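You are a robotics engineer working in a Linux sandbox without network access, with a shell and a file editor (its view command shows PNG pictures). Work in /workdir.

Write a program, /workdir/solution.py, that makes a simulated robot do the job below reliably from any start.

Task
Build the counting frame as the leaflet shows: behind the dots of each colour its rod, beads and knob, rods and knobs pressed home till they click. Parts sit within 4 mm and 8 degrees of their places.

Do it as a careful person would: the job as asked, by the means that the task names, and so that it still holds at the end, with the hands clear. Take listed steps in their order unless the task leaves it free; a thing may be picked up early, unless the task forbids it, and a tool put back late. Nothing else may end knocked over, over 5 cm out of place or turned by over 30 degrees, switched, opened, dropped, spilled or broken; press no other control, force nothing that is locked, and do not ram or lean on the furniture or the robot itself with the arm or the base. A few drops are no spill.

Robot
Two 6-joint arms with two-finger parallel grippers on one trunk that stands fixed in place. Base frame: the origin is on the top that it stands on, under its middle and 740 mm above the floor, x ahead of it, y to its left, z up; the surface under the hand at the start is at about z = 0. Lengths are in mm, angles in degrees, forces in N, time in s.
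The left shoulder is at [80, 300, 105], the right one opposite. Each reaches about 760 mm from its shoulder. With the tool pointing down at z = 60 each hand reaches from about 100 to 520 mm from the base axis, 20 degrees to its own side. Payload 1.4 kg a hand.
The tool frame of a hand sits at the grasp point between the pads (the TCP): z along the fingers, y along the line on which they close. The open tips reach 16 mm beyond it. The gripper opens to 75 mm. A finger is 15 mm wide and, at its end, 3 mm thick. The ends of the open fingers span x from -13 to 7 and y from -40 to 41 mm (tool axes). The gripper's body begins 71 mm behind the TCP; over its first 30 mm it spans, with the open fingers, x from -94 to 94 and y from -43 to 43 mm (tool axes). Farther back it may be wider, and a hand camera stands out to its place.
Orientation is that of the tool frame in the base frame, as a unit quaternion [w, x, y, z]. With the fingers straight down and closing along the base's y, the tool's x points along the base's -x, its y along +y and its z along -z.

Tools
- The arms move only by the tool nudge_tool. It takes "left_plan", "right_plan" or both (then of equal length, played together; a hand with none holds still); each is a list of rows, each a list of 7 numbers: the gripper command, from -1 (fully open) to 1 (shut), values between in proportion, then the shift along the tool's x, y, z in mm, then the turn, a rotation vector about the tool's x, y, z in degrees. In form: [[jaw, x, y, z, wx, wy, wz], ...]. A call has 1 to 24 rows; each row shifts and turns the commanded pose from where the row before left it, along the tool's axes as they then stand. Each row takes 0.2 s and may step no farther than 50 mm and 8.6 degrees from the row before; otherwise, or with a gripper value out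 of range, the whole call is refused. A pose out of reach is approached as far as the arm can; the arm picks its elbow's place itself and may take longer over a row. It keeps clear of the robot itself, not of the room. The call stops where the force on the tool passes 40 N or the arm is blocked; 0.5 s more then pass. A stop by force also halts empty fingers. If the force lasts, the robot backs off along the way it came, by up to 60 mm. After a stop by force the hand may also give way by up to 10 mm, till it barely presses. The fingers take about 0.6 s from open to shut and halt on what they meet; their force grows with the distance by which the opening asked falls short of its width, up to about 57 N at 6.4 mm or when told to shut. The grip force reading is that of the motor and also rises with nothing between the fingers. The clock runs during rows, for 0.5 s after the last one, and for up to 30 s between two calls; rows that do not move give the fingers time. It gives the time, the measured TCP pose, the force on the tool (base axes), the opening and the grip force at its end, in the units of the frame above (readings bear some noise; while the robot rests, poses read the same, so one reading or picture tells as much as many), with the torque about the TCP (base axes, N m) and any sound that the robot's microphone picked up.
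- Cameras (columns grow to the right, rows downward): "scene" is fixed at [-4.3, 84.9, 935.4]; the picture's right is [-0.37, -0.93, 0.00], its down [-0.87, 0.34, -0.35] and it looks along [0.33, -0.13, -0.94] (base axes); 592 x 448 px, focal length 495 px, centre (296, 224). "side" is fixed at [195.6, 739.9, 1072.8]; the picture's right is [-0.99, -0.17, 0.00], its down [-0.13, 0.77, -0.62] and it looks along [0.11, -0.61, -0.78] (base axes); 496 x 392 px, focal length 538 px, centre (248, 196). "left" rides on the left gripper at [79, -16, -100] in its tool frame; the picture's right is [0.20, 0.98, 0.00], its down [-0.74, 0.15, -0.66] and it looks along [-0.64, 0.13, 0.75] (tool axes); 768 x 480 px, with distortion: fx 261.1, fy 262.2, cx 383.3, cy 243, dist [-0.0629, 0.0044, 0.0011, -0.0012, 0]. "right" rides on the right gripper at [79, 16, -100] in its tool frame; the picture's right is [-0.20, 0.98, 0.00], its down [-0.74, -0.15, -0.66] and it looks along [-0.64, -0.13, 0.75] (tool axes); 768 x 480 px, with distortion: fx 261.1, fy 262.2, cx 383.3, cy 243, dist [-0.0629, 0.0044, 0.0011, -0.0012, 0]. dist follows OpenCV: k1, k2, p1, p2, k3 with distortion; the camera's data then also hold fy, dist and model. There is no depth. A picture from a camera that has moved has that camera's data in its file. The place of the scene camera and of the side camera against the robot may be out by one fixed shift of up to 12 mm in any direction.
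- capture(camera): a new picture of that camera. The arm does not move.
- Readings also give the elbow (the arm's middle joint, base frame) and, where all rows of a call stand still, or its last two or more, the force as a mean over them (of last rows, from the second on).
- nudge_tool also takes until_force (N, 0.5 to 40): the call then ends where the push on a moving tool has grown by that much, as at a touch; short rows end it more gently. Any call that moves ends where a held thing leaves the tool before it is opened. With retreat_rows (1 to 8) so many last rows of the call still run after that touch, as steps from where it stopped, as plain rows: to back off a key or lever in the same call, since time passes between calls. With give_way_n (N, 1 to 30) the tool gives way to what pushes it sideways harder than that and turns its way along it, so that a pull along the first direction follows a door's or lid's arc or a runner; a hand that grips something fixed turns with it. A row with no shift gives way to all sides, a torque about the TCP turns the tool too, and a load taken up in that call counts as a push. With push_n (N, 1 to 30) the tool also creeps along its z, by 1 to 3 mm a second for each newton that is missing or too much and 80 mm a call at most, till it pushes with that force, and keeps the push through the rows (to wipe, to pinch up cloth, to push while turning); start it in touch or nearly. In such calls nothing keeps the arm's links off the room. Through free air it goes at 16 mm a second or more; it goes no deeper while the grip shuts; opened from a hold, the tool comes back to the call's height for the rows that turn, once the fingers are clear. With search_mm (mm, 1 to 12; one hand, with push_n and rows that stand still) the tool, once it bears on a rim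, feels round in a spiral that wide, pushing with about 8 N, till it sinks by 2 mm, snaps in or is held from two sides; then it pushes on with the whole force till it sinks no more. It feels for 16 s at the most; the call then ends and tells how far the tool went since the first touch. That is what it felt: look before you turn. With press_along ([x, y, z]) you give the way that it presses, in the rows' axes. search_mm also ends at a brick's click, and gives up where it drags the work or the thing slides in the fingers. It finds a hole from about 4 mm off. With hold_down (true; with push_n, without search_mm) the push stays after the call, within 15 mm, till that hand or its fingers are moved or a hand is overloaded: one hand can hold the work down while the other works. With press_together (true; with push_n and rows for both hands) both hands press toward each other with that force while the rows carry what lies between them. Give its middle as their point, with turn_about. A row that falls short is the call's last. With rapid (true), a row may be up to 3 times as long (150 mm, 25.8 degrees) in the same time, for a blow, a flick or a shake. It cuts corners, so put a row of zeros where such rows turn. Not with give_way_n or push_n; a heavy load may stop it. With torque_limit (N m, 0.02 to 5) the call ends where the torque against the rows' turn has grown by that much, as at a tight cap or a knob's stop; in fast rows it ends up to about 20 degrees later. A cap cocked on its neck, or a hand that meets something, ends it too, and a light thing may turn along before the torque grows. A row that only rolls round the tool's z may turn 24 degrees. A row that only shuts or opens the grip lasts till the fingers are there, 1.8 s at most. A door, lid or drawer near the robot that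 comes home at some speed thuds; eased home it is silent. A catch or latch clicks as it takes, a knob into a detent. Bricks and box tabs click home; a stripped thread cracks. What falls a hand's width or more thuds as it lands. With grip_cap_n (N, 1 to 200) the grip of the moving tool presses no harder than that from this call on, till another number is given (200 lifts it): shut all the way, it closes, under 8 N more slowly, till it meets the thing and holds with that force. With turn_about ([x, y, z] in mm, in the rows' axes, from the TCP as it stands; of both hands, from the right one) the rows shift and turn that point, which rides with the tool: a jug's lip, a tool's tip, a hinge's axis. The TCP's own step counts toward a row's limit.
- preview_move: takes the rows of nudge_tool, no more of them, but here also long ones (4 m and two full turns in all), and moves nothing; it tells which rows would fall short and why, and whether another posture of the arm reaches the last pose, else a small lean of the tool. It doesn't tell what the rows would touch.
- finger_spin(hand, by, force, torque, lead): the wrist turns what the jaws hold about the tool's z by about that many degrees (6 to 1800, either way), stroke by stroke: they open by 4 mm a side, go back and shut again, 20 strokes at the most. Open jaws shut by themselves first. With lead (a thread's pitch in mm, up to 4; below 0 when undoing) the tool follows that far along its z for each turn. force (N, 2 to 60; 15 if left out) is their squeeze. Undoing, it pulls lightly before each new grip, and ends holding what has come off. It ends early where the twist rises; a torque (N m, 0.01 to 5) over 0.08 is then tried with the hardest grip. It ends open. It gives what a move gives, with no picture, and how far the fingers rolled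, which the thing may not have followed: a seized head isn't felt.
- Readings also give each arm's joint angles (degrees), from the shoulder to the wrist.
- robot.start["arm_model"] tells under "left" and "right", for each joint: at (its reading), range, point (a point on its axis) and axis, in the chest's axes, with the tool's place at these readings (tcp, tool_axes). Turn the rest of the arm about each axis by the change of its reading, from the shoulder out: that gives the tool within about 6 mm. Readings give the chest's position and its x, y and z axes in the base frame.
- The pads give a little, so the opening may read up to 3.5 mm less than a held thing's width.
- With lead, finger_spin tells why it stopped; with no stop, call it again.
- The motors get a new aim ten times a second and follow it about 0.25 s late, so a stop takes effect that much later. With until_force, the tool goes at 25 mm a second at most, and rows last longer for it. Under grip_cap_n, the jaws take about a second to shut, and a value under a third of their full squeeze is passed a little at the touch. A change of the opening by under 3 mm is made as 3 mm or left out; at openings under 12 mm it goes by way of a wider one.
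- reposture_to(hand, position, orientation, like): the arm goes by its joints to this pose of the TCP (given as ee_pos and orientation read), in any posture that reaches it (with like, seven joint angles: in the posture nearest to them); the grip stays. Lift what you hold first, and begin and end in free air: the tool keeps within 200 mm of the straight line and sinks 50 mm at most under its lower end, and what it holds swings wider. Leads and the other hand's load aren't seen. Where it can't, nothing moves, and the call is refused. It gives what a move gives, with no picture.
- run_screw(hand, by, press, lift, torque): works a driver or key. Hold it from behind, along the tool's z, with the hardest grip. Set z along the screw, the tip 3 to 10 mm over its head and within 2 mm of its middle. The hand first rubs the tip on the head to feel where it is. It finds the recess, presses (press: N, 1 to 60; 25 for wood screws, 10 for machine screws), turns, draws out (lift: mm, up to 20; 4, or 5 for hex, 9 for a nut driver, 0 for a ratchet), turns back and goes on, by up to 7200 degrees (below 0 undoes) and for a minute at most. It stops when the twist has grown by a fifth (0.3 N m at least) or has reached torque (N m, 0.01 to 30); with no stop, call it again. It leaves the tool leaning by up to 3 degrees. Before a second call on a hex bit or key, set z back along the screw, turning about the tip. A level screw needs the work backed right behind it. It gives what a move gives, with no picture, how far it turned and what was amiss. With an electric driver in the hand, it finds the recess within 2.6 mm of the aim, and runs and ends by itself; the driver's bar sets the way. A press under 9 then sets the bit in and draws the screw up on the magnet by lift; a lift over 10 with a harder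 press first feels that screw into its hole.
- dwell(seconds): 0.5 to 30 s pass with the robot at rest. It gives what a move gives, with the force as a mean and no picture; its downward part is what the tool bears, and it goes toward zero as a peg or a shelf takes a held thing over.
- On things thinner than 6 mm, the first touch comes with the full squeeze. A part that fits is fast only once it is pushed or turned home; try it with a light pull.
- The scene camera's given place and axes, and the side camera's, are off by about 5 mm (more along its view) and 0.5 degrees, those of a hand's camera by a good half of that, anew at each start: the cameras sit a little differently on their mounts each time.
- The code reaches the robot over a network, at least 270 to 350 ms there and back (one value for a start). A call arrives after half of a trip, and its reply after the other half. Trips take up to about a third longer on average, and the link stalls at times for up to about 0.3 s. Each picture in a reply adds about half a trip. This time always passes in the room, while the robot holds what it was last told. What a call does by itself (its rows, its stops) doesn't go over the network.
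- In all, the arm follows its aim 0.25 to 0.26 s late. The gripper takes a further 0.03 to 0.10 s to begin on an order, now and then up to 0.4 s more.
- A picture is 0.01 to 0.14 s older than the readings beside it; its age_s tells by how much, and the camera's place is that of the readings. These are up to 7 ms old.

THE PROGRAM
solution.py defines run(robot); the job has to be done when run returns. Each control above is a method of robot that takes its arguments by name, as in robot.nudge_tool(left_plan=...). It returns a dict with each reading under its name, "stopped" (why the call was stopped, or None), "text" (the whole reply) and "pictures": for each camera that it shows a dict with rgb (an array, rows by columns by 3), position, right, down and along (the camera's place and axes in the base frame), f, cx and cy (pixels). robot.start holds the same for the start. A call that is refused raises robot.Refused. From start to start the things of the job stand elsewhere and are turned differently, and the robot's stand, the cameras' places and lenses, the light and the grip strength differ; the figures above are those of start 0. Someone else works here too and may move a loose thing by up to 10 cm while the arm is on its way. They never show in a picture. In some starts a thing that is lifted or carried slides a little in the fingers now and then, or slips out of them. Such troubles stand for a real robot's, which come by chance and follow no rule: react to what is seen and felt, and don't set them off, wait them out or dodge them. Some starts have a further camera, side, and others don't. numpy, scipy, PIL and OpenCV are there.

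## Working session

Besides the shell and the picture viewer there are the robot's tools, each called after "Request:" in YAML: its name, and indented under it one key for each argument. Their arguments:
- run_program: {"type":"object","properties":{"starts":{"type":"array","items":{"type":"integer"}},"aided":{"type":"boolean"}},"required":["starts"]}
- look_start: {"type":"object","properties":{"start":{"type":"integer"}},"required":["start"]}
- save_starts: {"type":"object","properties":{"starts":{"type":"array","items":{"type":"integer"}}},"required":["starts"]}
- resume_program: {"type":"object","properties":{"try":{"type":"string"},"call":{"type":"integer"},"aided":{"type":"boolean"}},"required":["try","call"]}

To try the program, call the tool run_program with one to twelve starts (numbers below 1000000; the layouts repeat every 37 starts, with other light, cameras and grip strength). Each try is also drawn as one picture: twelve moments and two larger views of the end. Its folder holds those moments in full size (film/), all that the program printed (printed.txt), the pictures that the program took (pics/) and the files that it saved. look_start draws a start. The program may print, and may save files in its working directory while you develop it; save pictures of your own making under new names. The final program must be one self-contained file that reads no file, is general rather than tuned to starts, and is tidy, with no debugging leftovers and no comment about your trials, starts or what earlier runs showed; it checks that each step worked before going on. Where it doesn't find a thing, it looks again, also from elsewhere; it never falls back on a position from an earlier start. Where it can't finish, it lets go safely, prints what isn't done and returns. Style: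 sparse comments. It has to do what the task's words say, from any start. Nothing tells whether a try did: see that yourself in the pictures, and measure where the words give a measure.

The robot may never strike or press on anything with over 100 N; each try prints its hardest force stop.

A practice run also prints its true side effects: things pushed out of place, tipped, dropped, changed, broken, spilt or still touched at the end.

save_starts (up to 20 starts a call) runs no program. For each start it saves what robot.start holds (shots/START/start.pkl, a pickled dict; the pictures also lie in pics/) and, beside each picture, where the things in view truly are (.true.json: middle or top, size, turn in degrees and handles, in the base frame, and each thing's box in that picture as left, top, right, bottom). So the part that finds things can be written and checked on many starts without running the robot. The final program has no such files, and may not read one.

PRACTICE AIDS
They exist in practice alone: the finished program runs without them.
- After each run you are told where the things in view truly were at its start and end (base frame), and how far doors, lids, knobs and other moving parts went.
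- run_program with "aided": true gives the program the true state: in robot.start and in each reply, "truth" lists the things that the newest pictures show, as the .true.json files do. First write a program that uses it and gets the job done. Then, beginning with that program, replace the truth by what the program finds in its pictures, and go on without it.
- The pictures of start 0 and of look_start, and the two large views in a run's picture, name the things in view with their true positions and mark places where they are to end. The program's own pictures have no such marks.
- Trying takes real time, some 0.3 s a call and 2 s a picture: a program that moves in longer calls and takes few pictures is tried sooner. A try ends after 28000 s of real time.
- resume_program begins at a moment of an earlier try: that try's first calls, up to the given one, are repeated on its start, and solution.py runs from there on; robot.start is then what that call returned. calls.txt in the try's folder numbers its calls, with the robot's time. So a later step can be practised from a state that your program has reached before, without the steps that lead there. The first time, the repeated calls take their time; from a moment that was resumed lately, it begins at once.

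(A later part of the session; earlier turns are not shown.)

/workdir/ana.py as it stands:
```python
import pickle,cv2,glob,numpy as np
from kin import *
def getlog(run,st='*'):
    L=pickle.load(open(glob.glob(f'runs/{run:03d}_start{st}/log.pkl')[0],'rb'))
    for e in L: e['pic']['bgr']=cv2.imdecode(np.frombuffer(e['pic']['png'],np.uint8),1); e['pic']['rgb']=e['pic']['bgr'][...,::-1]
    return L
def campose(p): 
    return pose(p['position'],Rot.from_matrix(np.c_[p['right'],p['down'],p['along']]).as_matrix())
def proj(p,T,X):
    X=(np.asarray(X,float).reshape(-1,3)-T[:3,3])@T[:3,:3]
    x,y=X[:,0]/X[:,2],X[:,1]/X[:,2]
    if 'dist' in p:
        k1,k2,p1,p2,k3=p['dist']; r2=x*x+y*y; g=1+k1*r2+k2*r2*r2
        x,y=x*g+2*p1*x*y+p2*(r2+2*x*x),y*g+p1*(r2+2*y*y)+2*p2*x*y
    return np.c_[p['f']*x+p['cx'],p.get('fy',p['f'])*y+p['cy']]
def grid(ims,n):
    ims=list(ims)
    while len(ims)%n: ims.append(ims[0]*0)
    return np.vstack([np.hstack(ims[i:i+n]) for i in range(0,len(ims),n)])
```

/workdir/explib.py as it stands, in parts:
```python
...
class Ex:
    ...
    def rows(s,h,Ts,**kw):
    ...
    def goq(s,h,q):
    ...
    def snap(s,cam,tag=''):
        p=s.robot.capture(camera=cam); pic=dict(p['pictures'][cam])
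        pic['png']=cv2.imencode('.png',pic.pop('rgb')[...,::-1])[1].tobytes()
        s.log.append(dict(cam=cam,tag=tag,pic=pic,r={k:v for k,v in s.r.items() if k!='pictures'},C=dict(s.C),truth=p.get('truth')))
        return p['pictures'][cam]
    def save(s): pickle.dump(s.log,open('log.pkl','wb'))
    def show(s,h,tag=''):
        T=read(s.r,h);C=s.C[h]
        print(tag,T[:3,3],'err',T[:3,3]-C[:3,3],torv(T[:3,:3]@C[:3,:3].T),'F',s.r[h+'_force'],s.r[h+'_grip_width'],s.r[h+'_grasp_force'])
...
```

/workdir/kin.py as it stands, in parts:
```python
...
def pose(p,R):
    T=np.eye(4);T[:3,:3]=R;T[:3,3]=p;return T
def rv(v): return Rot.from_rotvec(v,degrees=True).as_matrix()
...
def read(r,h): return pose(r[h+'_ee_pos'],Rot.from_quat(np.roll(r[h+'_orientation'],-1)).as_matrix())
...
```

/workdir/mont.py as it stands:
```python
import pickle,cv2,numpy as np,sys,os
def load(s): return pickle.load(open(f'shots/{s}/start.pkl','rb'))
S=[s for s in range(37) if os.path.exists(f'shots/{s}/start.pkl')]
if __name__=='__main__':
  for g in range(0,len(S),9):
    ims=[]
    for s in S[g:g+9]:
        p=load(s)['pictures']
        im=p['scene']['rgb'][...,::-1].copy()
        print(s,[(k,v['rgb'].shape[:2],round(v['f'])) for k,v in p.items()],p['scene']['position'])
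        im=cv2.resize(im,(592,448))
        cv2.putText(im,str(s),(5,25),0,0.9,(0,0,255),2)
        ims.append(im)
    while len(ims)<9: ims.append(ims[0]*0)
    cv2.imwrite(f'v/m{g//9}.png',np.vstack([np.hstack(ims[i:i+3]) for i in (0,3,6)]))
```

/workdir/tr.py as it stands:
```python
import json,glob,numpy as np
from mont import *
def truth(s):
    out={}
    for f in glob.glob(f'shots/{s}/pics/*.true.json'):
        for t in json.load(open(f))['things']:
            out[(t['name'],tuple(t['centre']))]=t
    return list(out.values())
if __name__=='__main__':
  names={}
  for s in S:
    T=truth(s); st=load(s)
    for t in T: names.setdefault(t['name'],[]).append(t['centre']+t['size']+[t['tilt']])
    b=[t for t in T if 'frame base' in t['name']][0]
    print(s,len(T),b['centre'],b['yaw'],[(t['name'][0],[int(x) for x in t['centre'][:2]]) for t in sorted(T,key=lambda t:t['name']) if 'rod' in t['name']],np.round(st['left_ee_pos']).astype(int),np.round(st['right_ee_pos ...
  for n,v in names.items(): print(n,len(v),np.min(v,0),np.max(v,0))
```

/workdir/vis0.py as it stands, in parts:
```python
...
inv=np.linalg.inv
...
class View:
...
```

```bash
cd /workdir; python3 - <<'E'
from ana import *
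from tr import truth,S,load
ims=[]
for s in (0,4,6,9,13,21,22,31,33):
    p=load(s)['pictures']['scene']
    Y,X=np.meshgrid(np.arange(450,-800,-2.2),np.arange(850,-100,-2.2));P=np.stack([X,Y,X*0],-1).reshape(-1,3)
    uv=proj(p,campose(p),P).reshape(X.shape+(2,)).astype(np.float32)
    im=cv2.remap(p['rgb'][...,::-1].copy(),uv[...,0],uv[...,1],cv2.INTER_CUBIC)
    for y in range(400,-800,-200): cv2.line(im,(int((450-y)/2.2),0),(int((450-y)/2.2),500),(0,0,200));cv2.putText(im,str(y),(int((450-y)/2.2),425),0,.4,(0,0,255))
    for x in range(0,801,200): cv2.line(im,(0,int((850-x)/2.2)),(600,int((850-x)/2.2)),(0,0,200));cv2.putText(im,str(x),(0,int((850-x)/2.2)),0,.4,(0,0,255))
    cv2.putText(im,str(s),(40,20),0,.7,(255,0,0),2);ims.append(im)
cv2.imwrite('v/a.png',grid(ims,3))
E
```

```text
(no output)
```

View /workdir/v/a.png

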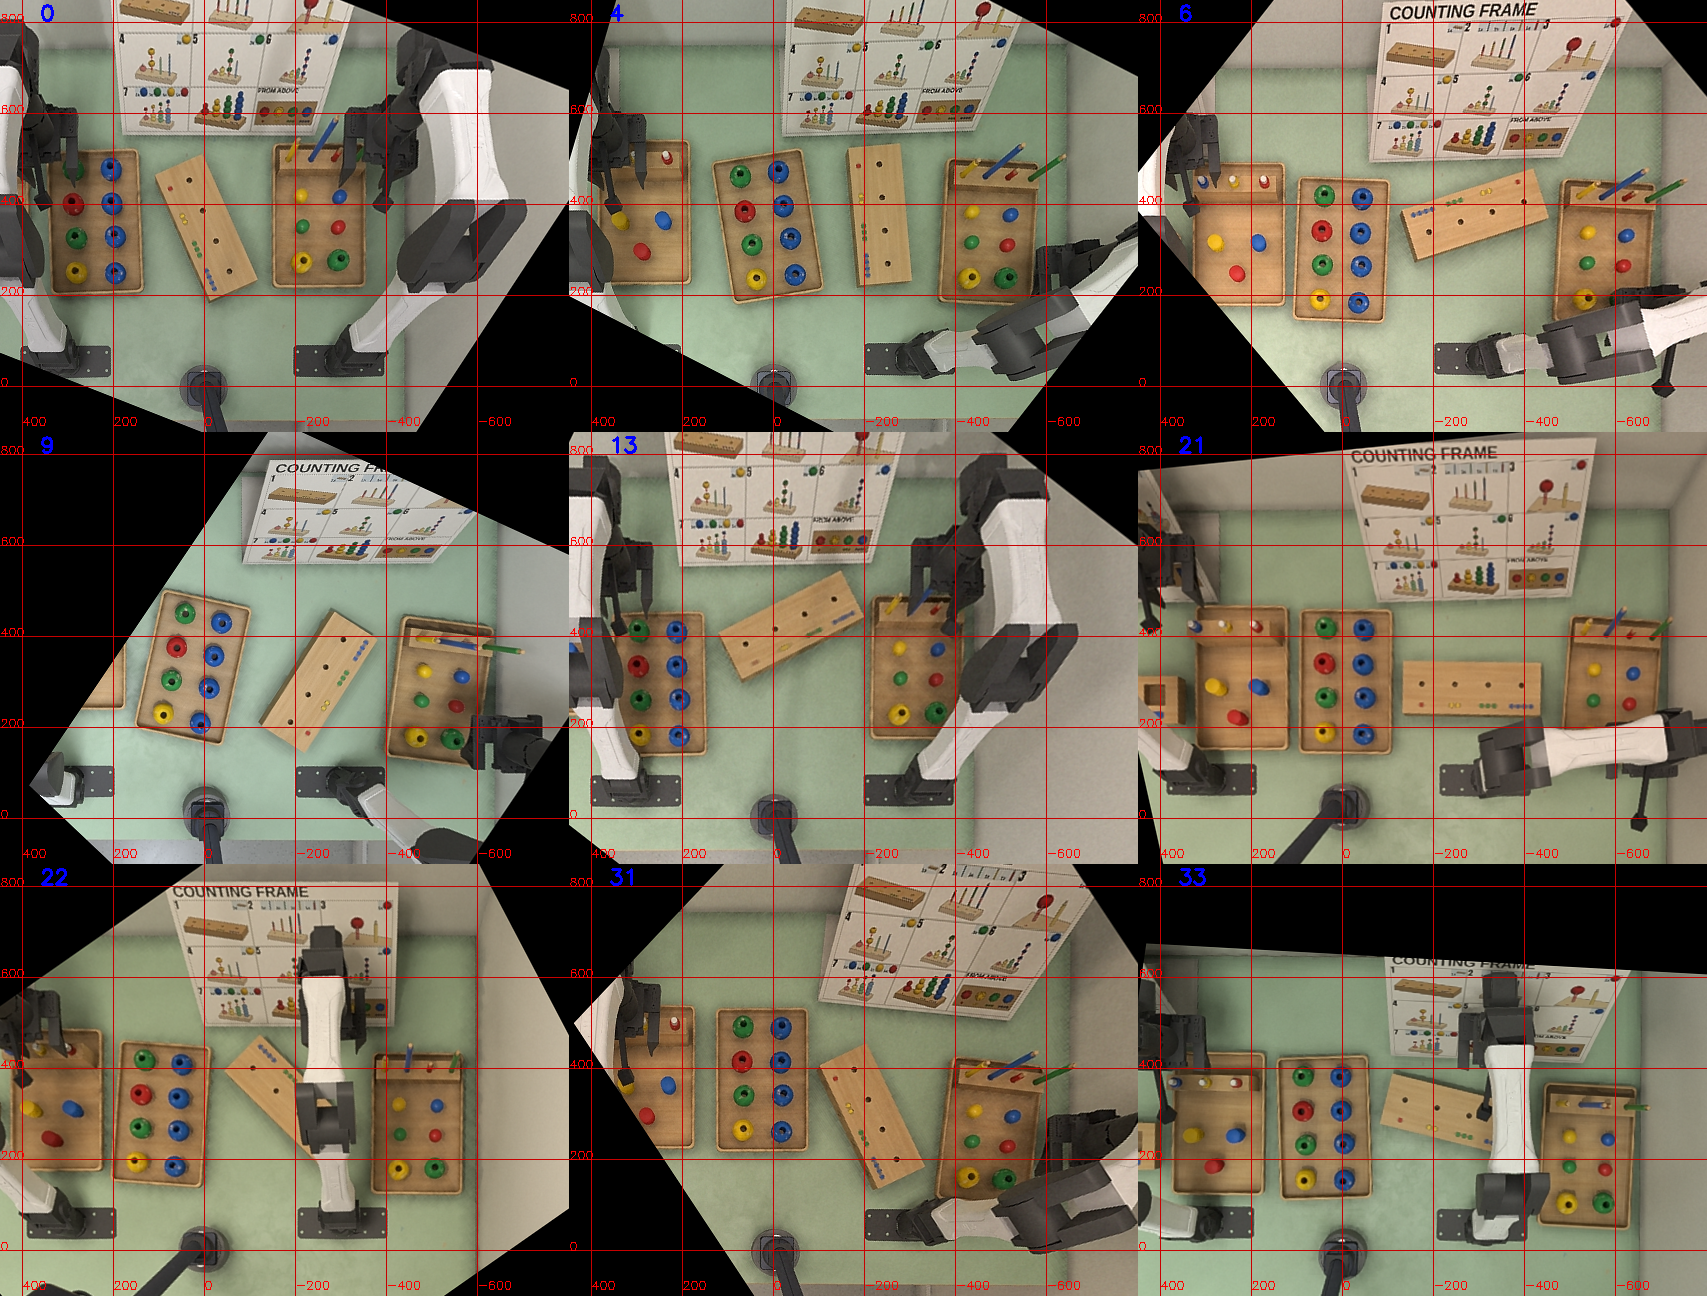

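```bash
cd /workdir; python3 - <<'E'
from ana import *
from tr import truth,S,load
ims=[]
for s in (0,3,9,13,17,21,27,36):
    p=load(s)['pictures']['scene']
    Y,X=np.meshgrid(np.arange(-200,-1200,-2.5),np.arange(300,-700,-2.5));P=np.stack([X,Y,X*0-740],-1).reshape(-1,3)
    uv=proj(p,campose(p),P).reshape(X.shape+(2,)).astype(np.float32)
    im=cv2.remap(p['rgb'][...,::-1].copy(),uv[...,0],uv[...,1],cv2.INTER_CUBIC)
    for y in range(-200,-1200,-100): cv2.line(im,(int((-200-y)/2.5),380),(int((-200-y)/2.5),400),(0,0,200));cv2.putText(im,str(-y//100),(int((-200-y)/2.5),375),0,.4,(0,0,255))
    g=[t for t in truth(s) if t['name']=='red rod'][0]['centre']
    cv2.line(im,(int((-200-g[1]+48)/2.5),0),(int((-200-g[1]+48)/2.5),400),(0,160,0))
    cv2.putText(im,str(s),(40,20),0,.7,(255,0,0),2);ims.append(im)
cv2.imwrite('v/a.png',grid(ims,4))
E
```

```text
(no output)
```

View /workdir/v/a.png

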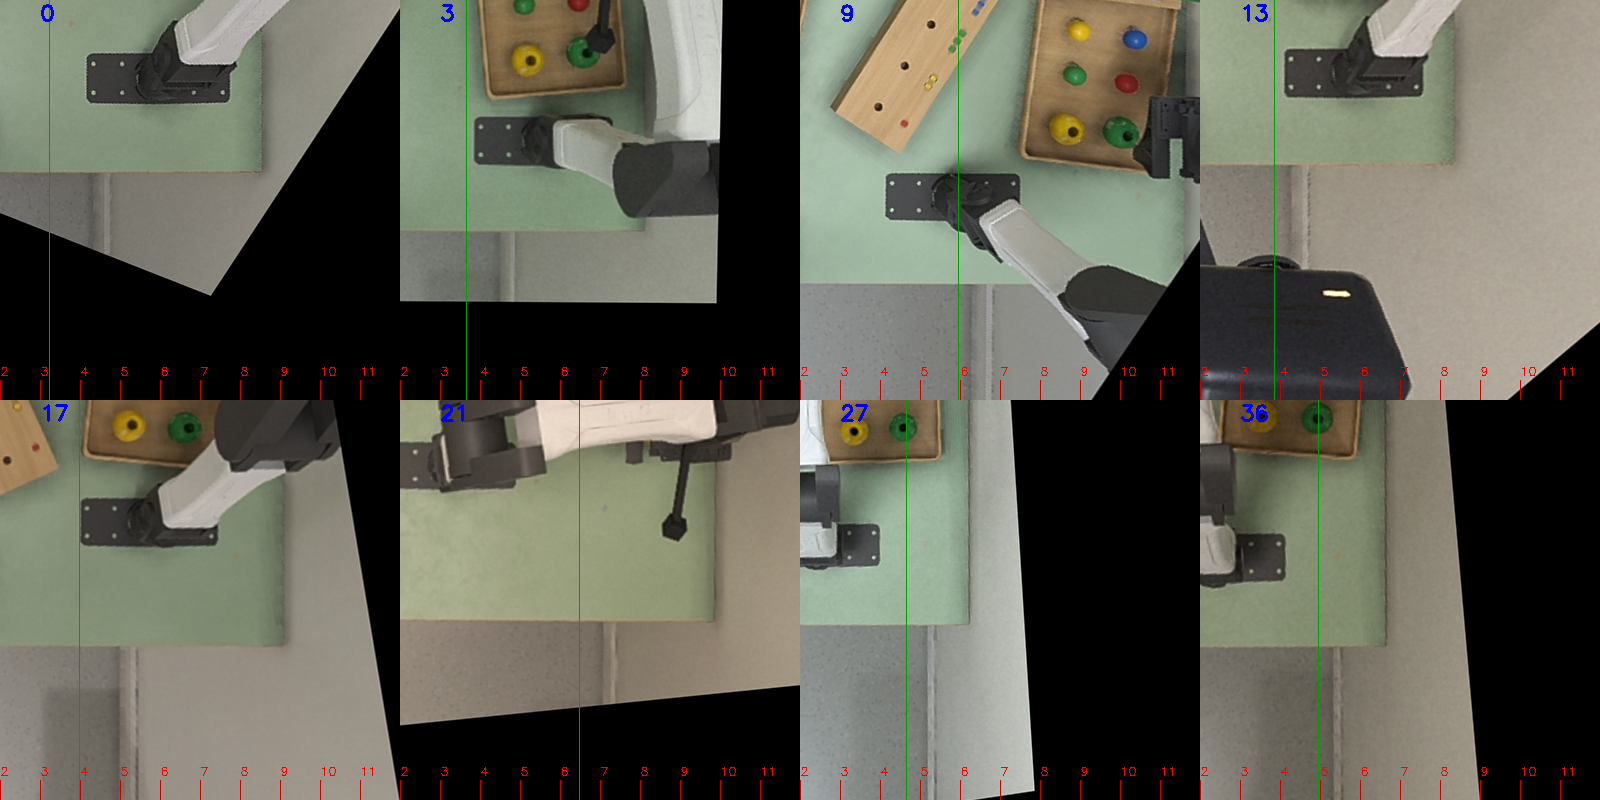

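```bash
cd /workdir; cat > e.py <<'E'
def run(robot):
    x=Ex(robot); h='right'
    x.goq(h,[0,10,60,80,90,0]); x.goq('left',[0,-10,75,80,90,0])
    x.goq(h,[55,0,60,60,90,0]); x.goq('left',[0,-40,100,60,90,0])
    x.goq(h,[68,0,70,70,90,0]); x.snap('side','s'); x.snap('scene','s')
    x.goq(h,[0,10,60,70,90,0]); x.snap('side','s'); x.snap('scene','s')
    x.goq(h,[15,0,70,70,90,0])
    for ql in ([75,-20,110,-10,90,0],[75,-30,110,-10,90,0],[70,-30,100,15,90,0]):
        x.goq('left',ql); x.snap('left','w')
    x.goq('left',[0,-40,100,60,90,0])
    x.goq(h,[45,0,60,30,90,0])
    for j in (-1,-.6,-.2,.2,.6,1):
        x.jaw[h]=j; x.rows(h,[x.C[h]]*4); x.show(h); x.snap('right','jaw')
    x.save()
E
cat kin.py explib.py e.py > solution.py
```

```text
(no output)
```

Request:
run_program:
  starts: [13]

```text
start 13: the program ran to its end; ended at 48 s after 31 calls; force stops 0; side effects: none; picture: runs/006_start13/film.png
truly, at the start (base frame, mm): counting frame base middle [408.0, -38.0, 18.0], turned -63.0 degrees; red dough bead middle [325.0, 289.0, 22.0], turned 91.0 degrees; yellow dough bead middle [222.0, -272.0, 22.0], turned 136.0 degrees; yellow dough bead middle [179.0, 285.0, 22.0], turned -81.0 degrees; green dough bead middle [253.0, 284.0, 22.0], turned -175.0 degrees; green dough bead middle [400.0, 288.0, 22.0], turned -34.0 degrees; green dough bead middle [225.0, -350.0, 22.0], turned 105.0 degrees; blue dough bead middle [176.0, 202.0, 22.0], turned -128.0 degrees; blue dough bead middle [254.0, 201.0, 22.0], turned 13.0 degrees; blue dough bead middle [398.0, 206.0, 22.0], turned 154.0 degrees; blue dough bead middle [325.0, 206.0, 22.0], turned -65.0 degrees; red rod middle [434.0, -338.0, 43.0], turned -91.0 degrees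; red knob middle [297.0, -352.0, 20.0], turned -91.0 degrees; yellow rod middle [435.0, -242.0, 60.0], turned -91.0 degrees; yellow knob middle [365.0, -273.0, 20.0], turned -91.0 degrees; green rod middle [433.0, -386.0, 77.0], turned -91.0 degrees
truly, at the end (base frame, mm): counting frame base middle [408.0, -38.0, 18.0], turned -63.0 degrees; red dough bead middle [325.0, 289.0, 22.0], turned 91.0 degrees; yellow dough bead middle [222.0, -272.0, 22.0], turned 136.0 degrees; yellow dough bead middle [179.0, 285.0, 22.0], turned -81.0 degrees; green dough bead middle [253.0, 284.0, 22.0], turned -175.0 degrees; green dough bead middle [400.0, 288.0, 22.0], turned -34.0 degrees; green dough bead middle [225.0, -350.0, 22.0], turned 105.0 degrees; blue dough bead middle [176.0, 202.0, 22.0], turned -128.0 degrees; blue dough bead middle [254.0, 201.0, 22.0], turned 13.0 degrees; blue dough bead middle [398.0, 206.0, 22.0], turned 154.0 degrees; blue dough bead middle [325.0, 206.0, 22.0], turned -65.0 degrees; red rod middle [434.0, -338.0, 43.0], turned -91.0 degrees; red knob middle [297.0, -352.0, 20.0], turned -91.0 degrees; yellow rod middle [435.0, -242.0, 60.0], turned -91.0 degrees; yellow knob middle [365.0, -273.0, 20.0], turned -91.0 degrees; green rod middle [433.0, -386.0, 77.0], turned -91.0 degrees
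 [372.9  13.1 489.2] err [  0.1    0.14 -10.42] [-1.14  1.28 -0.21] F [-1.0, -0.2, -3.8] 75.0 0.1
 [372.3  13.2 492. ] err [-0.5   0.24 -7.62] [-0.87  1.04 -0.36] F [0.2, -1.9, -4.3] 59.9 0.1
 [372.1  13.6 494.2] err [-0.7   0.64 -5.42] [-0.49  0.76 -0.1 ] F [1.2, 0.0, 0.6] 45.1 0.0
 [372.1  13.5 494.3] err [-0.7   0.54 -5.32] [-0.49  0.76 -0.1 ] F [1.0, -0.1, -1.1] 30.0 0.1
 [372.4  13.4 495.2] err [-0.4   0.44 -4.42] [-0.36  0.46 -0.1 ] F [1.8, 1.4, 3.6] 15.1 0.0
 [372.4  13.5 495.2] err [-0.4   0.54 -4.42] [-0.44  0.43 -0.18] F [1.0, -0.1, -1.6] 0.0 42.9
```

```bash
cd /workdir; python3 - <<'E'
from ana import *
L=getlog(6)
ims=[]
for e in (L[2],L[4],L[5]):
    p=e['pic'];T=read(e['r'],'right')
    a=np.arange(-180,180,.7);z=np.arange(-330,40,.7)
    A,Z=np.meshgrid(a,z);X=np.zeros(A.shape+(3,));X[...,0]=A;X[...,2]=Z
    uv=proj(p,campose(p),X.reshape(-1,3)@T[:3,:3].T+T[:3,3]).reshape(A.shape+(2,)).astype(np.float32)
    im=cv2.remap(p['bgr'],uv[...,0],uv[...,1],cv2.INTER_CUBIC)
    im=(255*(im/255.)**.6).astype(np.uint8)
    print(np.linalg.inv(T)@np.r_[p['position'],1])
    for k in range(-150,160,50):
        u=int((k+180)/.7);cv2.line(im,(u,0),(u,640),(0,0,255) if k==0 else (255,160,0),1);cv2.putText(im,str(k),(u,520),0,.4,(0,0,255))
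    for k in range(-300,40,50):
        u=int((k+330)/.7);cv2.line(im,(0,u),(640,u),(0,0,255) if k==0 else (255,160,0),1);cv2.putText(im,str(k),(0,u),0,.4,(0,0,255))
    ims.append(im)
cv2.imwrite('v/a.png',grid(ims,3))
ims=[cv2.resize((255*(e['pic']['bgr'][170:420,180:620]/255.)**.6).astype(np.uint8),None,fx=1.8,fy=1.8,interpolation=cv2.INTER_CUBIC) for e in (L[7],L[9],L[11],L[12])]
cv2.imwrite('v/b.png',grid(ims,2))
E
```

```text
[ -45.59  997.65 -966.44    1.  ]
[ 145.87  251.83 -157.83    1.  ]
[ 117.51  289.96 -191.29    1.  ]
```

View /workdir/v/a.png

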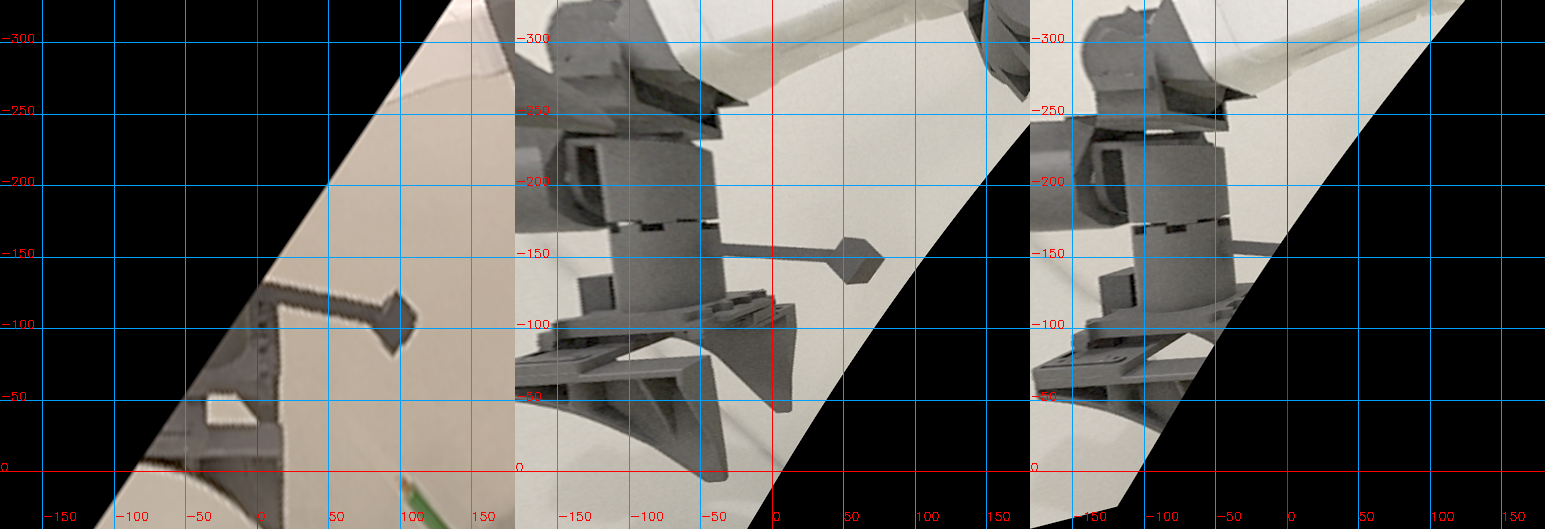

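View /workdir/v/b.png

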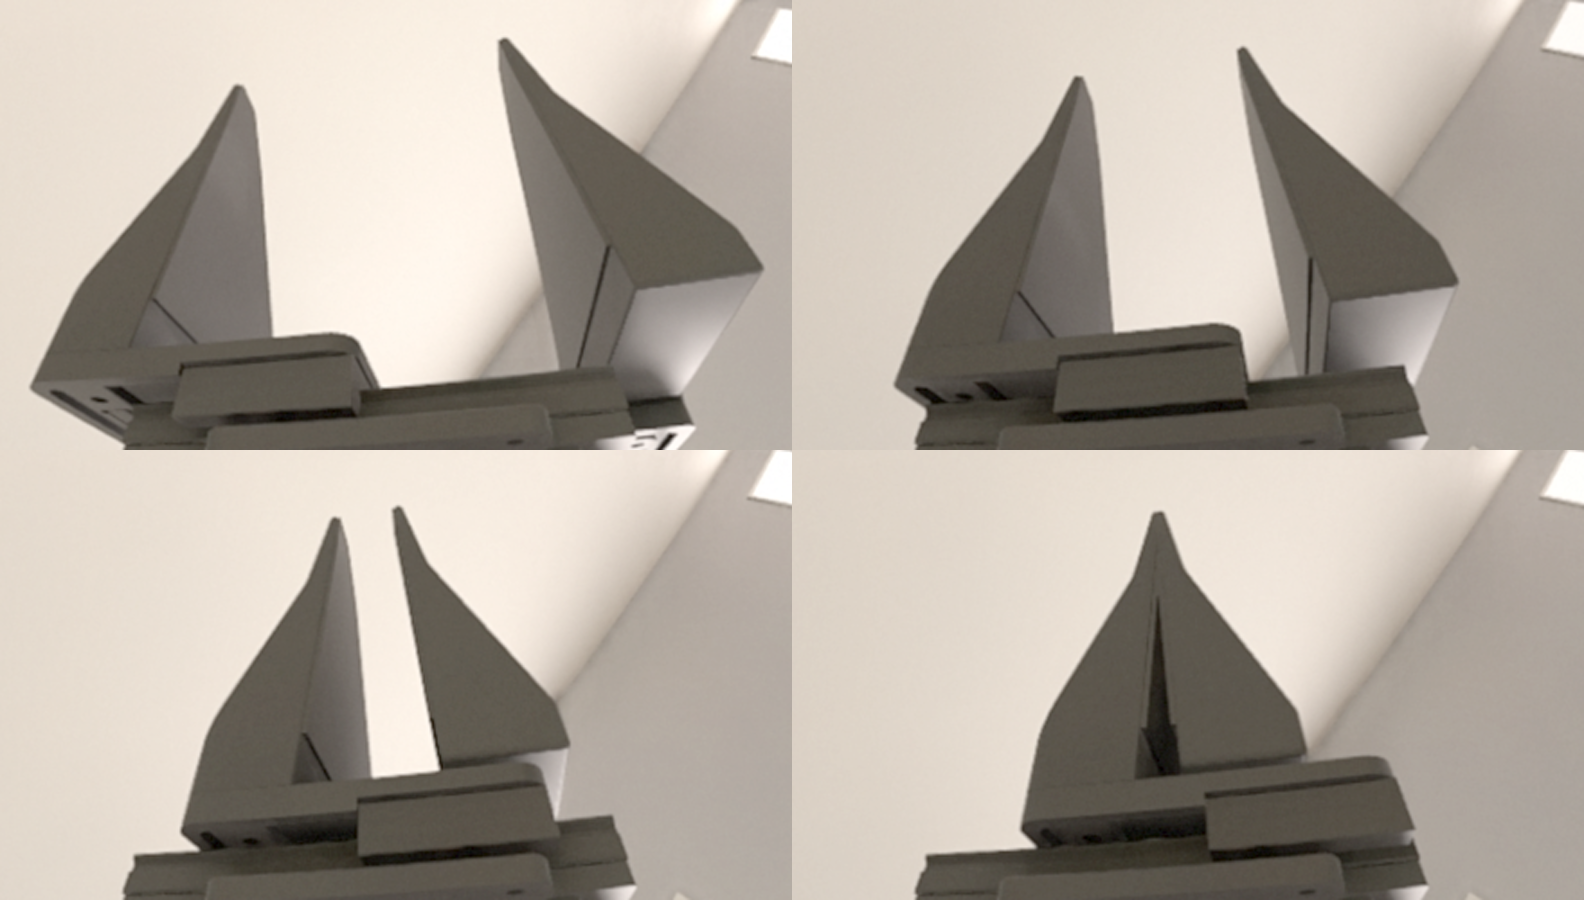

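```bash
cd /workdir; cat > fing.py <<'E'
from ana import *
from vis0 import *
from scipy.optimize import least_squares
L=getlog(6)[7:]
def ray(v,uv):
    d=cv2.undistortPoints(np.ascontiguousarray(uv,float).reshape(-1,1,2),np.array([[v.f[0],0,v.c[0]],[0,v.f[1],v.c[1]],[0,0,1]]),v.dist).reshape(-1,2)
    return np.c_[d,np.ones(len(d))]
M0=inv(read(L[0]['r'],'right'))@View(L[0]['pic']).T
print(M0)
data=[]
for e in L:
    v=View(e['pic']);g=v.rgb.sum(2);g2=cv2.resize(g,None,fx=4,fy=4,interpolation=cv2.INTER_CUBIC)
    m=(g2<380).astype(np.uint8);m[4*375:]=0;m[:,4*615:]=0
    c=max(cv2.findContours(m,cv2.RETR_EXTERNAL,cv2.CHAIN_APPROX_NONE)[0],key=len)[:,0]
    uv=(np.vstack([k[:,0] for k in cv2.findContours(m,cv2.RETR_EXTERNAL,cv2.CHAIN_APPROX_NONE)[0]])+.5)/4-.5
    data.append((ray(v,uv),e['r']['right_grip_width']))
import matplotlib; matplotlib.use('Agg'); import matplotlib.pyplot as plt
fig,ax=plt.subplots(1,2,figsize=(14,8))
for d,w in data:
    D=d@M0[:3,:3].T;P=M0[:3,3]+D*((7-M0[0,3])/D[:,0])[:,None]
    for sg in(1,-1):
        k=P[:,1]*sg>-2;ax[(sg+1)//2].plot(P[k,1]*sg-w/2,P[k,2],'.',ms=1)
for a in ax:a.set_xlim(-10,40);a.set_ylim(-75,25);a.grid();a.set_aspect(1)
plt.tight_layout();plt.savefig('v/a.png',dpi=70)
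E
python3 fing.py
```

```text
[[  -0.2    -0.74   -0.64   78.98]
 [   0.98   -0.15   -0.13   16.04]
 [   0.     -0.66    0.75 -100.98]
 [   0.      0.      0.      1.  ]]Traceback (most recent call last):
  File "/workdir/fing.py", line 17, in <module>
    import matplotlib; matplotlib.use('Agg'); import matplotlib.pyplot as plt
    ^^^^^^^^^^^^^^^^^
ModuleNotFoundError: No module named 'matplotlib'
```

```bash
cd /workdir; sed -i '/^import matplotlib/,$d' fing.py; cat >> fing.py <<'E'
def pts(x):
    M=pose(M0[:3,3]+x[:3],rv(x[3:6])@M0[:3,:3]);out=[]
    for d,w in data:
        D=d@M[:3,:3].T;P=M[:3,3]+D*((7-M[0,3])/D[:,0])[:,None]
        out.append(np.c_[abs(P[:,1])-w/2,P[:,2],np.sign(P[:,1])])
    return np.vstack(out)
P=pts(np.zeros(6));pr=lambda z,a:np.interp(z,[-56,a[3],16],[a[2],a[1],a[0]])
a0=np.array([1.5,5.5,28,-6.]);k=(P[:,1]>-50)&(P[:,1]<10)&(abs(P[:,0]-pr(P[:,1],a0))<3.5)
for it in range(3):
    def f(x):
        Q=pts(x);top=np.sort(Q[:,1])[-150:].mean()
        return np.r_[Q[k,0]-pr(Q[k,1],x[6:]),(top-15.8)*30,x[3:6]/.3*3]
    x=least_squares(f,np.r_[np.zeros(6),a0] if it==0 else x,loss='soft_l1',f_scale=.3).x
    P=pts(x);k=(P[:,1]>-52)&(P[:,1]<14)&(abs(P[:,0]-pr(P[:,1],x[6:]))<1)
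    print(x,(P[k,0]-pr(P[k,1],x[6:])).std())
im=np.full((800,1000,3),255,np.uint8)
for y,z,s in P:
    u,v_=int((y+15)*8+(s>0)*500),int((22-z)*8)
    if -15<y<45 and 0<=v_<800: im[v_,u]=0
for z in range(20,-80,-10): cv2.line(im,(0,(22-z)*8),(1000,(22-z)*8),(255,200,100));cv2.putText(im,str(z),(0,(22-z)*8),0,.4,(0,0,255))
for y in range(-10,45,10):
    for o in(0,500):cv2.line(im,((y+15)*8+o,0),((y+15)*8+o,800),(255,200,100));cv2.putText(im,str(y),((y+15)*8+o,790),0,.4,(0,0,255))
cv2.imwrite('v/a.png',im)
E
python3 fing.py
```

```text
[[  -0.2    -0.74   -0.64   78.98]
 [   0.98   -0.15   -0.13   16.04]
 [   0.     -0.66    0.75 -100.98]
 [   0.      0.      0.      1.  ]]
[  0.42  -0.5   -4.25   0.11  -1.99   0.47  -2.02   6.77  21.94 -23.33] 0.36181206568729546
[  0.44  -0.76  -9.81   0.18  -1.79   0.25  -2.62   6.89  19.54 -28.59] 0.34662866382328084
[ -1.62  -1.65 -16.18  -0.12  -0.02  -0.08  -2.11   6.96  17.28 -31.84] 0.305728339853225
```

View /workdir/v/a.png

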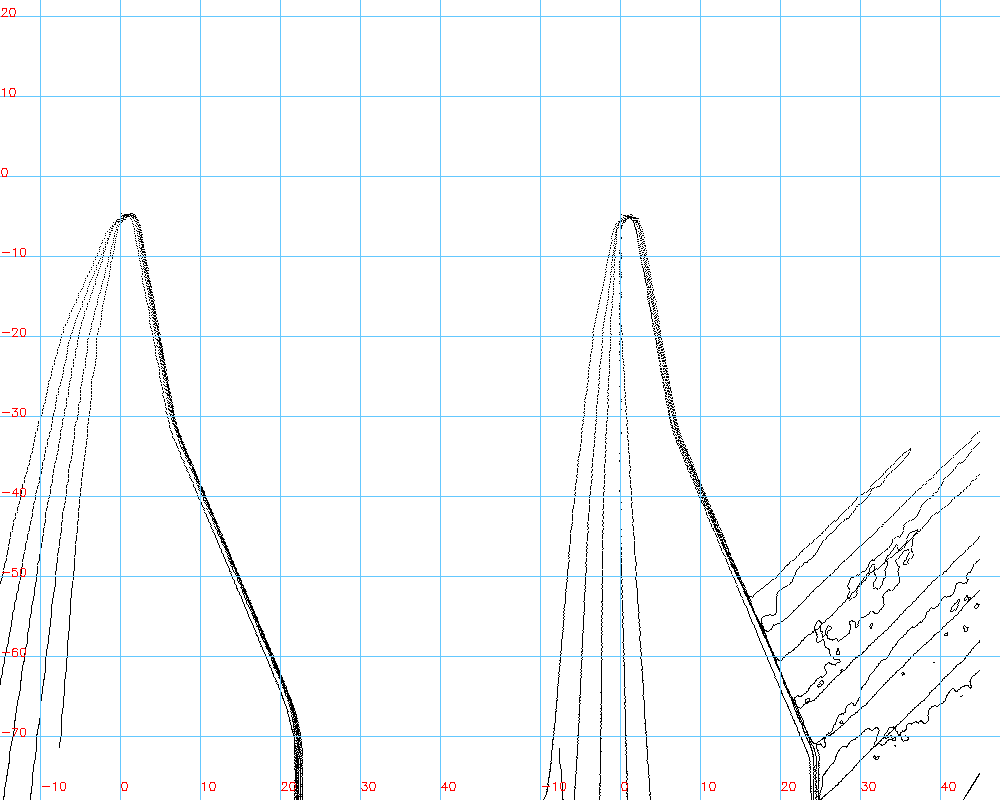

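```bash
cd /workdir; sed -i 's/L=getlog(6)\[7:\]/L=getlog(6)[7:-1]/; s/top=np.sort(Q\[:,1\])\[-150:\].mean()/top=np.sort(Q[kt,1])[-60:].mean()/; s/^for it in range(3):/kt=(abs(P[:,0])<5)\&(P[:,1]<25)\nfor it in range(3):/' fing.py; python3 fing.py
```

```text
[[  -0.2    -0.74   -0.64   78.98]
 [   0.98   -0.15   -0.13   16.04]
 [   0.     -0.66    0.75 -100.98]
 [   0.      0.      0.      1.  ]]
[ -1.17  -1.7    3.13  -0.38   0.1   -0.     1.93   7.32  26.3  -11.62] 0.21975337480684062
[ -1.65  -1.94   1.32  -0.4    0.71  -0.15   2.51   7.32  25.63 -11.71] 0.1744764003087809
[ -1.75  -1.94   1.18  -0.4    0.77  -0.14   2.52   7.31  25.53 -11.71] 0.17256546692598163
```

View /workdir/v/a.png

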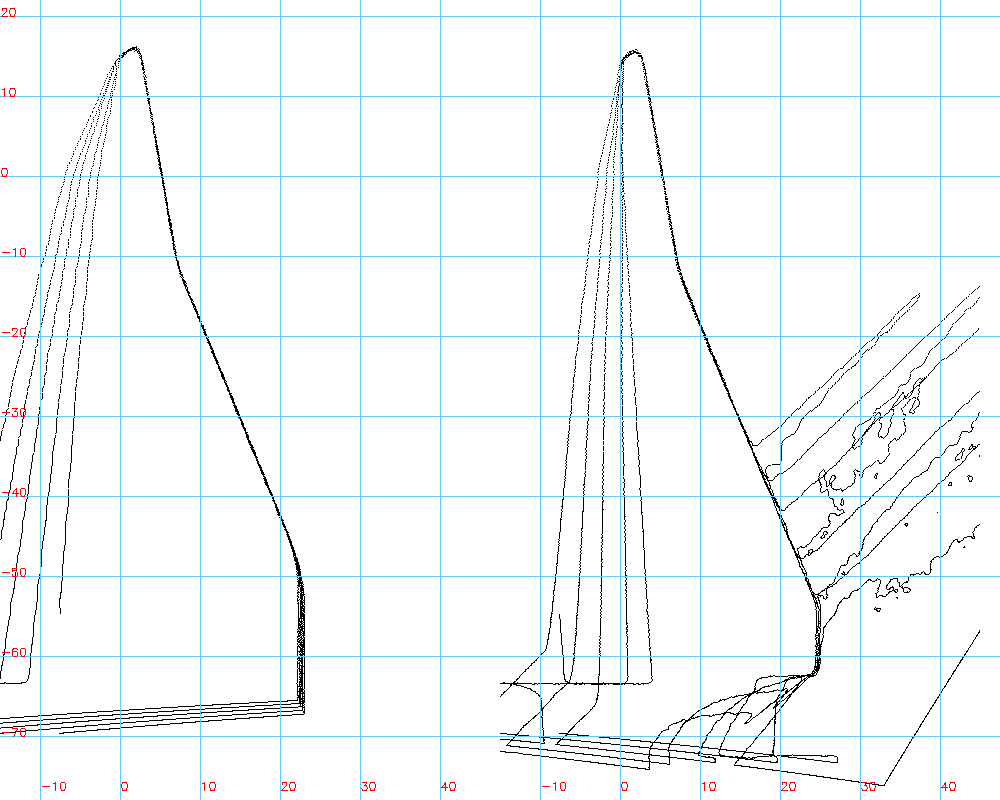

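```bash
cd /workdir; cat > p1_geom.py <<'E'
import itertools

import cv2
import numpy as np
from scipy.optimize import least_squares
from scipy.spatial.transform import Rotation

inv = np.linalg.inv
norm = np.linalg.norm
UP = np.array([0.0, 0.0, 1.0])
DOWNWARD = np.diag([-1.0, 1.0, -1.0])


# ---------------------------------------------------------------- geometry

def unit(v):
    return v / np.maximum(norm(v, axis=-1, keepdims=True), 1e-9)


def ramp(x, a, b):
    return np.clip((x - a) / (b - a), 0, 1)


def turn(axis, degrees):
    a = np.radians(degrees)
    R = np.zeros(np.shape(a) + (3, 3))
    i, j = (axis + 1) % 3, (axis + 2) % 3
    R[..., axis, axis] = 1
    R[..., i, i] = R[..., j, j] = np.cos(a)
    R[..., j, i] = np.sin(a)
    R[..., i, j] = -np.sin(a)
    return R


def rotation(vector):
    return Rotation.from_rotvec(vector, degrees=True).as_matrix()


def rotvec(R):
    return Rotation.from_matrix(R).as_rotvec(degrees=True)


def pose(p, R=np.eye(3)):
    p = np.asarray(p, float)
    T = np.zeros(np.broadcast_shapes(p.shape[:-1], R.shape[:-2]) + (4, 4))
    T[..., :3, :3] = R
    T[..., :3, 3] = p
    T[..., 3, 3] = 1
    return T


def apply(T, P):
    return np.asarray(P, float) @ T[:3, :3].T + T[:3, 3]


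def shifted(T, by):
    return pose(T[..., :3, 3] + by, T[..., :3, :3])


def align(a, b):
    """The smallest rotation that takes direction a to direction b."""
    c = np.cross(a, b)
    return rotation(unit(c) * np.degrees(np.arctan2(norm(c), a @ b)))


def angle(a, b):
    return np.degrees(np.arctan2(norm(np.cross(a, b)), a @ b))


def heading(v):
    return np.degrees(np.arctan2(v[..., 1], v[..., 0]))


def attitude(yaw, tilt):
    """Tool axes with level jaws, the fingers tilted from straight down toward the yaw."""
    return turn(2, yaw) @ turn(1, -np.asarray(tilt, float)) @ DOWNWARD


class Kinematics:
    """Closed-form model of one arm. Joints: heading, shoulder, elbow, wrist pitch, wrist lean, roll."""
    LOW = np.array([-145.0, -88, 2, -88, -88, -118])
    HIGH = np.array([145.0, 118, 175, 88, 88, 118])

    def __init__(self, model, chest):
        T, points = np.eye(4), []
        for at, to, p, axis in zip(model["at"], (0, 0, 0, 90, 90, 90, 0), model["point"], model["axis"]):
            points.append(apply(T, p) + chest)
            R = rotation(unit(np.array(axis, float)) * (to - at))
            T = T @ pose(p - R @ p, R)
        foot, shoulder, _, elbow, wrist, lean, roll = points
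        self.shoulder = shoulder - [foot[0], shoulder[1], 0]
        self.foot = foot * [1, 1, 0]
        centre = np.array([roll[0], foot[1], lean[2]])
        self.links = np.array([elbow - shoulder, wrist - elbow, centre - wrist]) * [1, 0, 1]
        self.centre = DOWNWARD @ (centre - apply(T, model["tcp"]) - chest) * [1, 0, 1]

    def chain(self, q):
        """Tool pose, the places of shoulder, elbow, wrist and wrist centre, and the wrist's axes."""
        q = np.asarray(q, float)
        Z = turn(2, q[..., 0])
        points = [self.foot + Z @ self.shoulder]
        for link, pitch in zip(self.links, np.moveaxis(np.cumsum(q[..., 1:4], -1) - [0, 90, 180], -1, 0)):
            wrist = Z @ turn(1, pitch)
            points.append(points[-1] + wrist @ link)
        R = wrist @ turn(0, q[..., 4]) @ turn(2, q[..., 5]) @ DOWNWARD
        return pose(points[-1] - R @ self.centre, R), np.stack(points, -2), wrist

    def forward(self, q):
        return self.chain(q)[0]

    def inverse(self, T):
        """Joints for a tool pose; nan where the arm is too short."""
        R = T[..., :3, :3]
        centre = T[..., :3, 3] + R @ self.centre - self.foot
        yaw = heading(centre)
        back = turn(2, -yaw)
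        M = back @ R @ DOWNWARD
        pitch = np.degrees(np.arctan2(M[..., 0, 2], M[..., 2, 2]))
        lean = np.degrees(np.arcsin(np.clip(-M[..., 1, 2], -1, 1)))
        roll = np.degrees(np.arctan2(M[..., 1, 0], M[..., 1, 1]))
        w = (back @ centre[..., None])[..., 0] - turn(1, pitch) @ self.links[2] - self.shoulder
        a, b = norm(self.links[:2], axis=1)
        d = np.hypot(w[..., 0], w[..., 2])
        with np.errstate(invalid="ignore", divide="ignore"):
            upper = np.arctan2(w[..., 0], w[..., 2]) - np.arccos((a * a + d * d - b * b) / (2 * a * d))
            fore = upper + np.arccos((d * d - a * a - b * b) / (2 * a * b))
        rest = np.degrees(np.arctan2(self.links[:2, 0], self.links[:2, 2]))
        q2, q23 = np.degrees(upper) - rest[0], np.degrees(fore) - rest[1] + 90
        return np.stack([yaw, q2, q23 - q2, pitch + 180 - q23, lean, roll], -1)

    def room(self, q):
        """Degrees to the nearest joint limit."""
        return np.nan_to_num(np.minimum(q - self.LOW, self.HIGH - q), nan=-99).min(-1)
E
cat > xl.py <<'E'
import pickle
np.set_printoptions(precision=2,suppress=True,linewidth=170)
def read(r,h): return pose(r[h+'_ee_pos'],Rotation.from_quat(np.roll(r[h+'_orientation'],-1)).as_matrix())
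class Ex:
    def __init__(s,robot):
        s.robot=robot; s.r=robot.start; s.log=[]
        st=robot.start
        s.K={h:Kinematics(st['arm_model'][h],np.array(st['chest position'])) for h in('left','right')}
        s.C={h:read(st,h) for h in s.K}; s.jaw={h:-1 for h in s.K}
    def rows(s,h,Ts,**kw):
        for i in range(0,len(Ts),24):
            rows=[]
            for T in Ts[i:i+24]:
                D=inv(s.C[h])@T; s.C[h]=T
                rows.append([s.jaw[h]]+[float(x) for x in np.r_[D[:3,3],rotvec(D[:3,:3])]])
            s.r=s.robot.nudge_tool(**{h+'_plan':rows},**kw)
            ex=[l for l in s.r['text'].split('\n') if not l.startswith(('left_','right_','chest','time_s','left joints','right joints'))]
            if ex or s.r['stopped']: print('!',s.r['stopped'],ex)
        return s.r
    def goq(s,h,q,still=0):
        K=s.K[h]; q0=K.inverse(s.C[h]); q=np.array(q,float); n=1
        while True:
            Ts=K.forward(np.linspace(q0,q,n+1))
            Ds=inv(Ts[:-1])@Ts[1:]
            if norm(Ds[:,:3,3],axis=1).max()<40 and norm(rotvec(Ds[:,:3,:3]),axis=1).max()<8: break
            n+=1
        return s.rows(h,list(Ts[1:])+[Ts[-1]]*still)
    def q(s,h): return s.K[h].inverse(read(s.r,h))
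E
cat > e.py <<'E'
def run(robot):
    x=Ex(robot); h='right'; rng=np.random.default_rng(0); K=x.K[h]
    print(x.q(h),x.r['right_joint angles'],x.q('left'),x.r['left_joint angles'],K.links,K.centre,K.shoulder)
    x.goq(h,[0,10,60,80,0,0]); log=[]
    def step(q,tag,still=0):
        x.goq(h,q,still); log.append((tag,np.array(q),x.q(h),x.r['right_force'],x.r['right_moment'],x.r['right_joint angles'])); print(tag,np.array(q),x.q(h)-q)
    for q0 in ([45,30,60,60,0,0],[45,0,95,62,10,30]):
        q0=np.array(q0,float); step(q0,'go')
        step(q0,'still'); step(q0,'still',4)
        q=q0.copy()
        for d in [1.5,.2,.2]+[-.2]*8+[-1.5]+[.2]*7+[1.5,-3,3,-1,1,-.6,.6]:
            q=q+d; step(q,'d%.1f'%d)
        step(q,'still',8)
        x.jaw[h]=0; step(q,'jaw',3); x.jaw[h]=-1; step(q,'jaw',3)
    pickle.dump(log,open('log.pkl','wb'))
E
cat p1_geom.py xl.py e.py > solution.py
```

```text
(no output)
```

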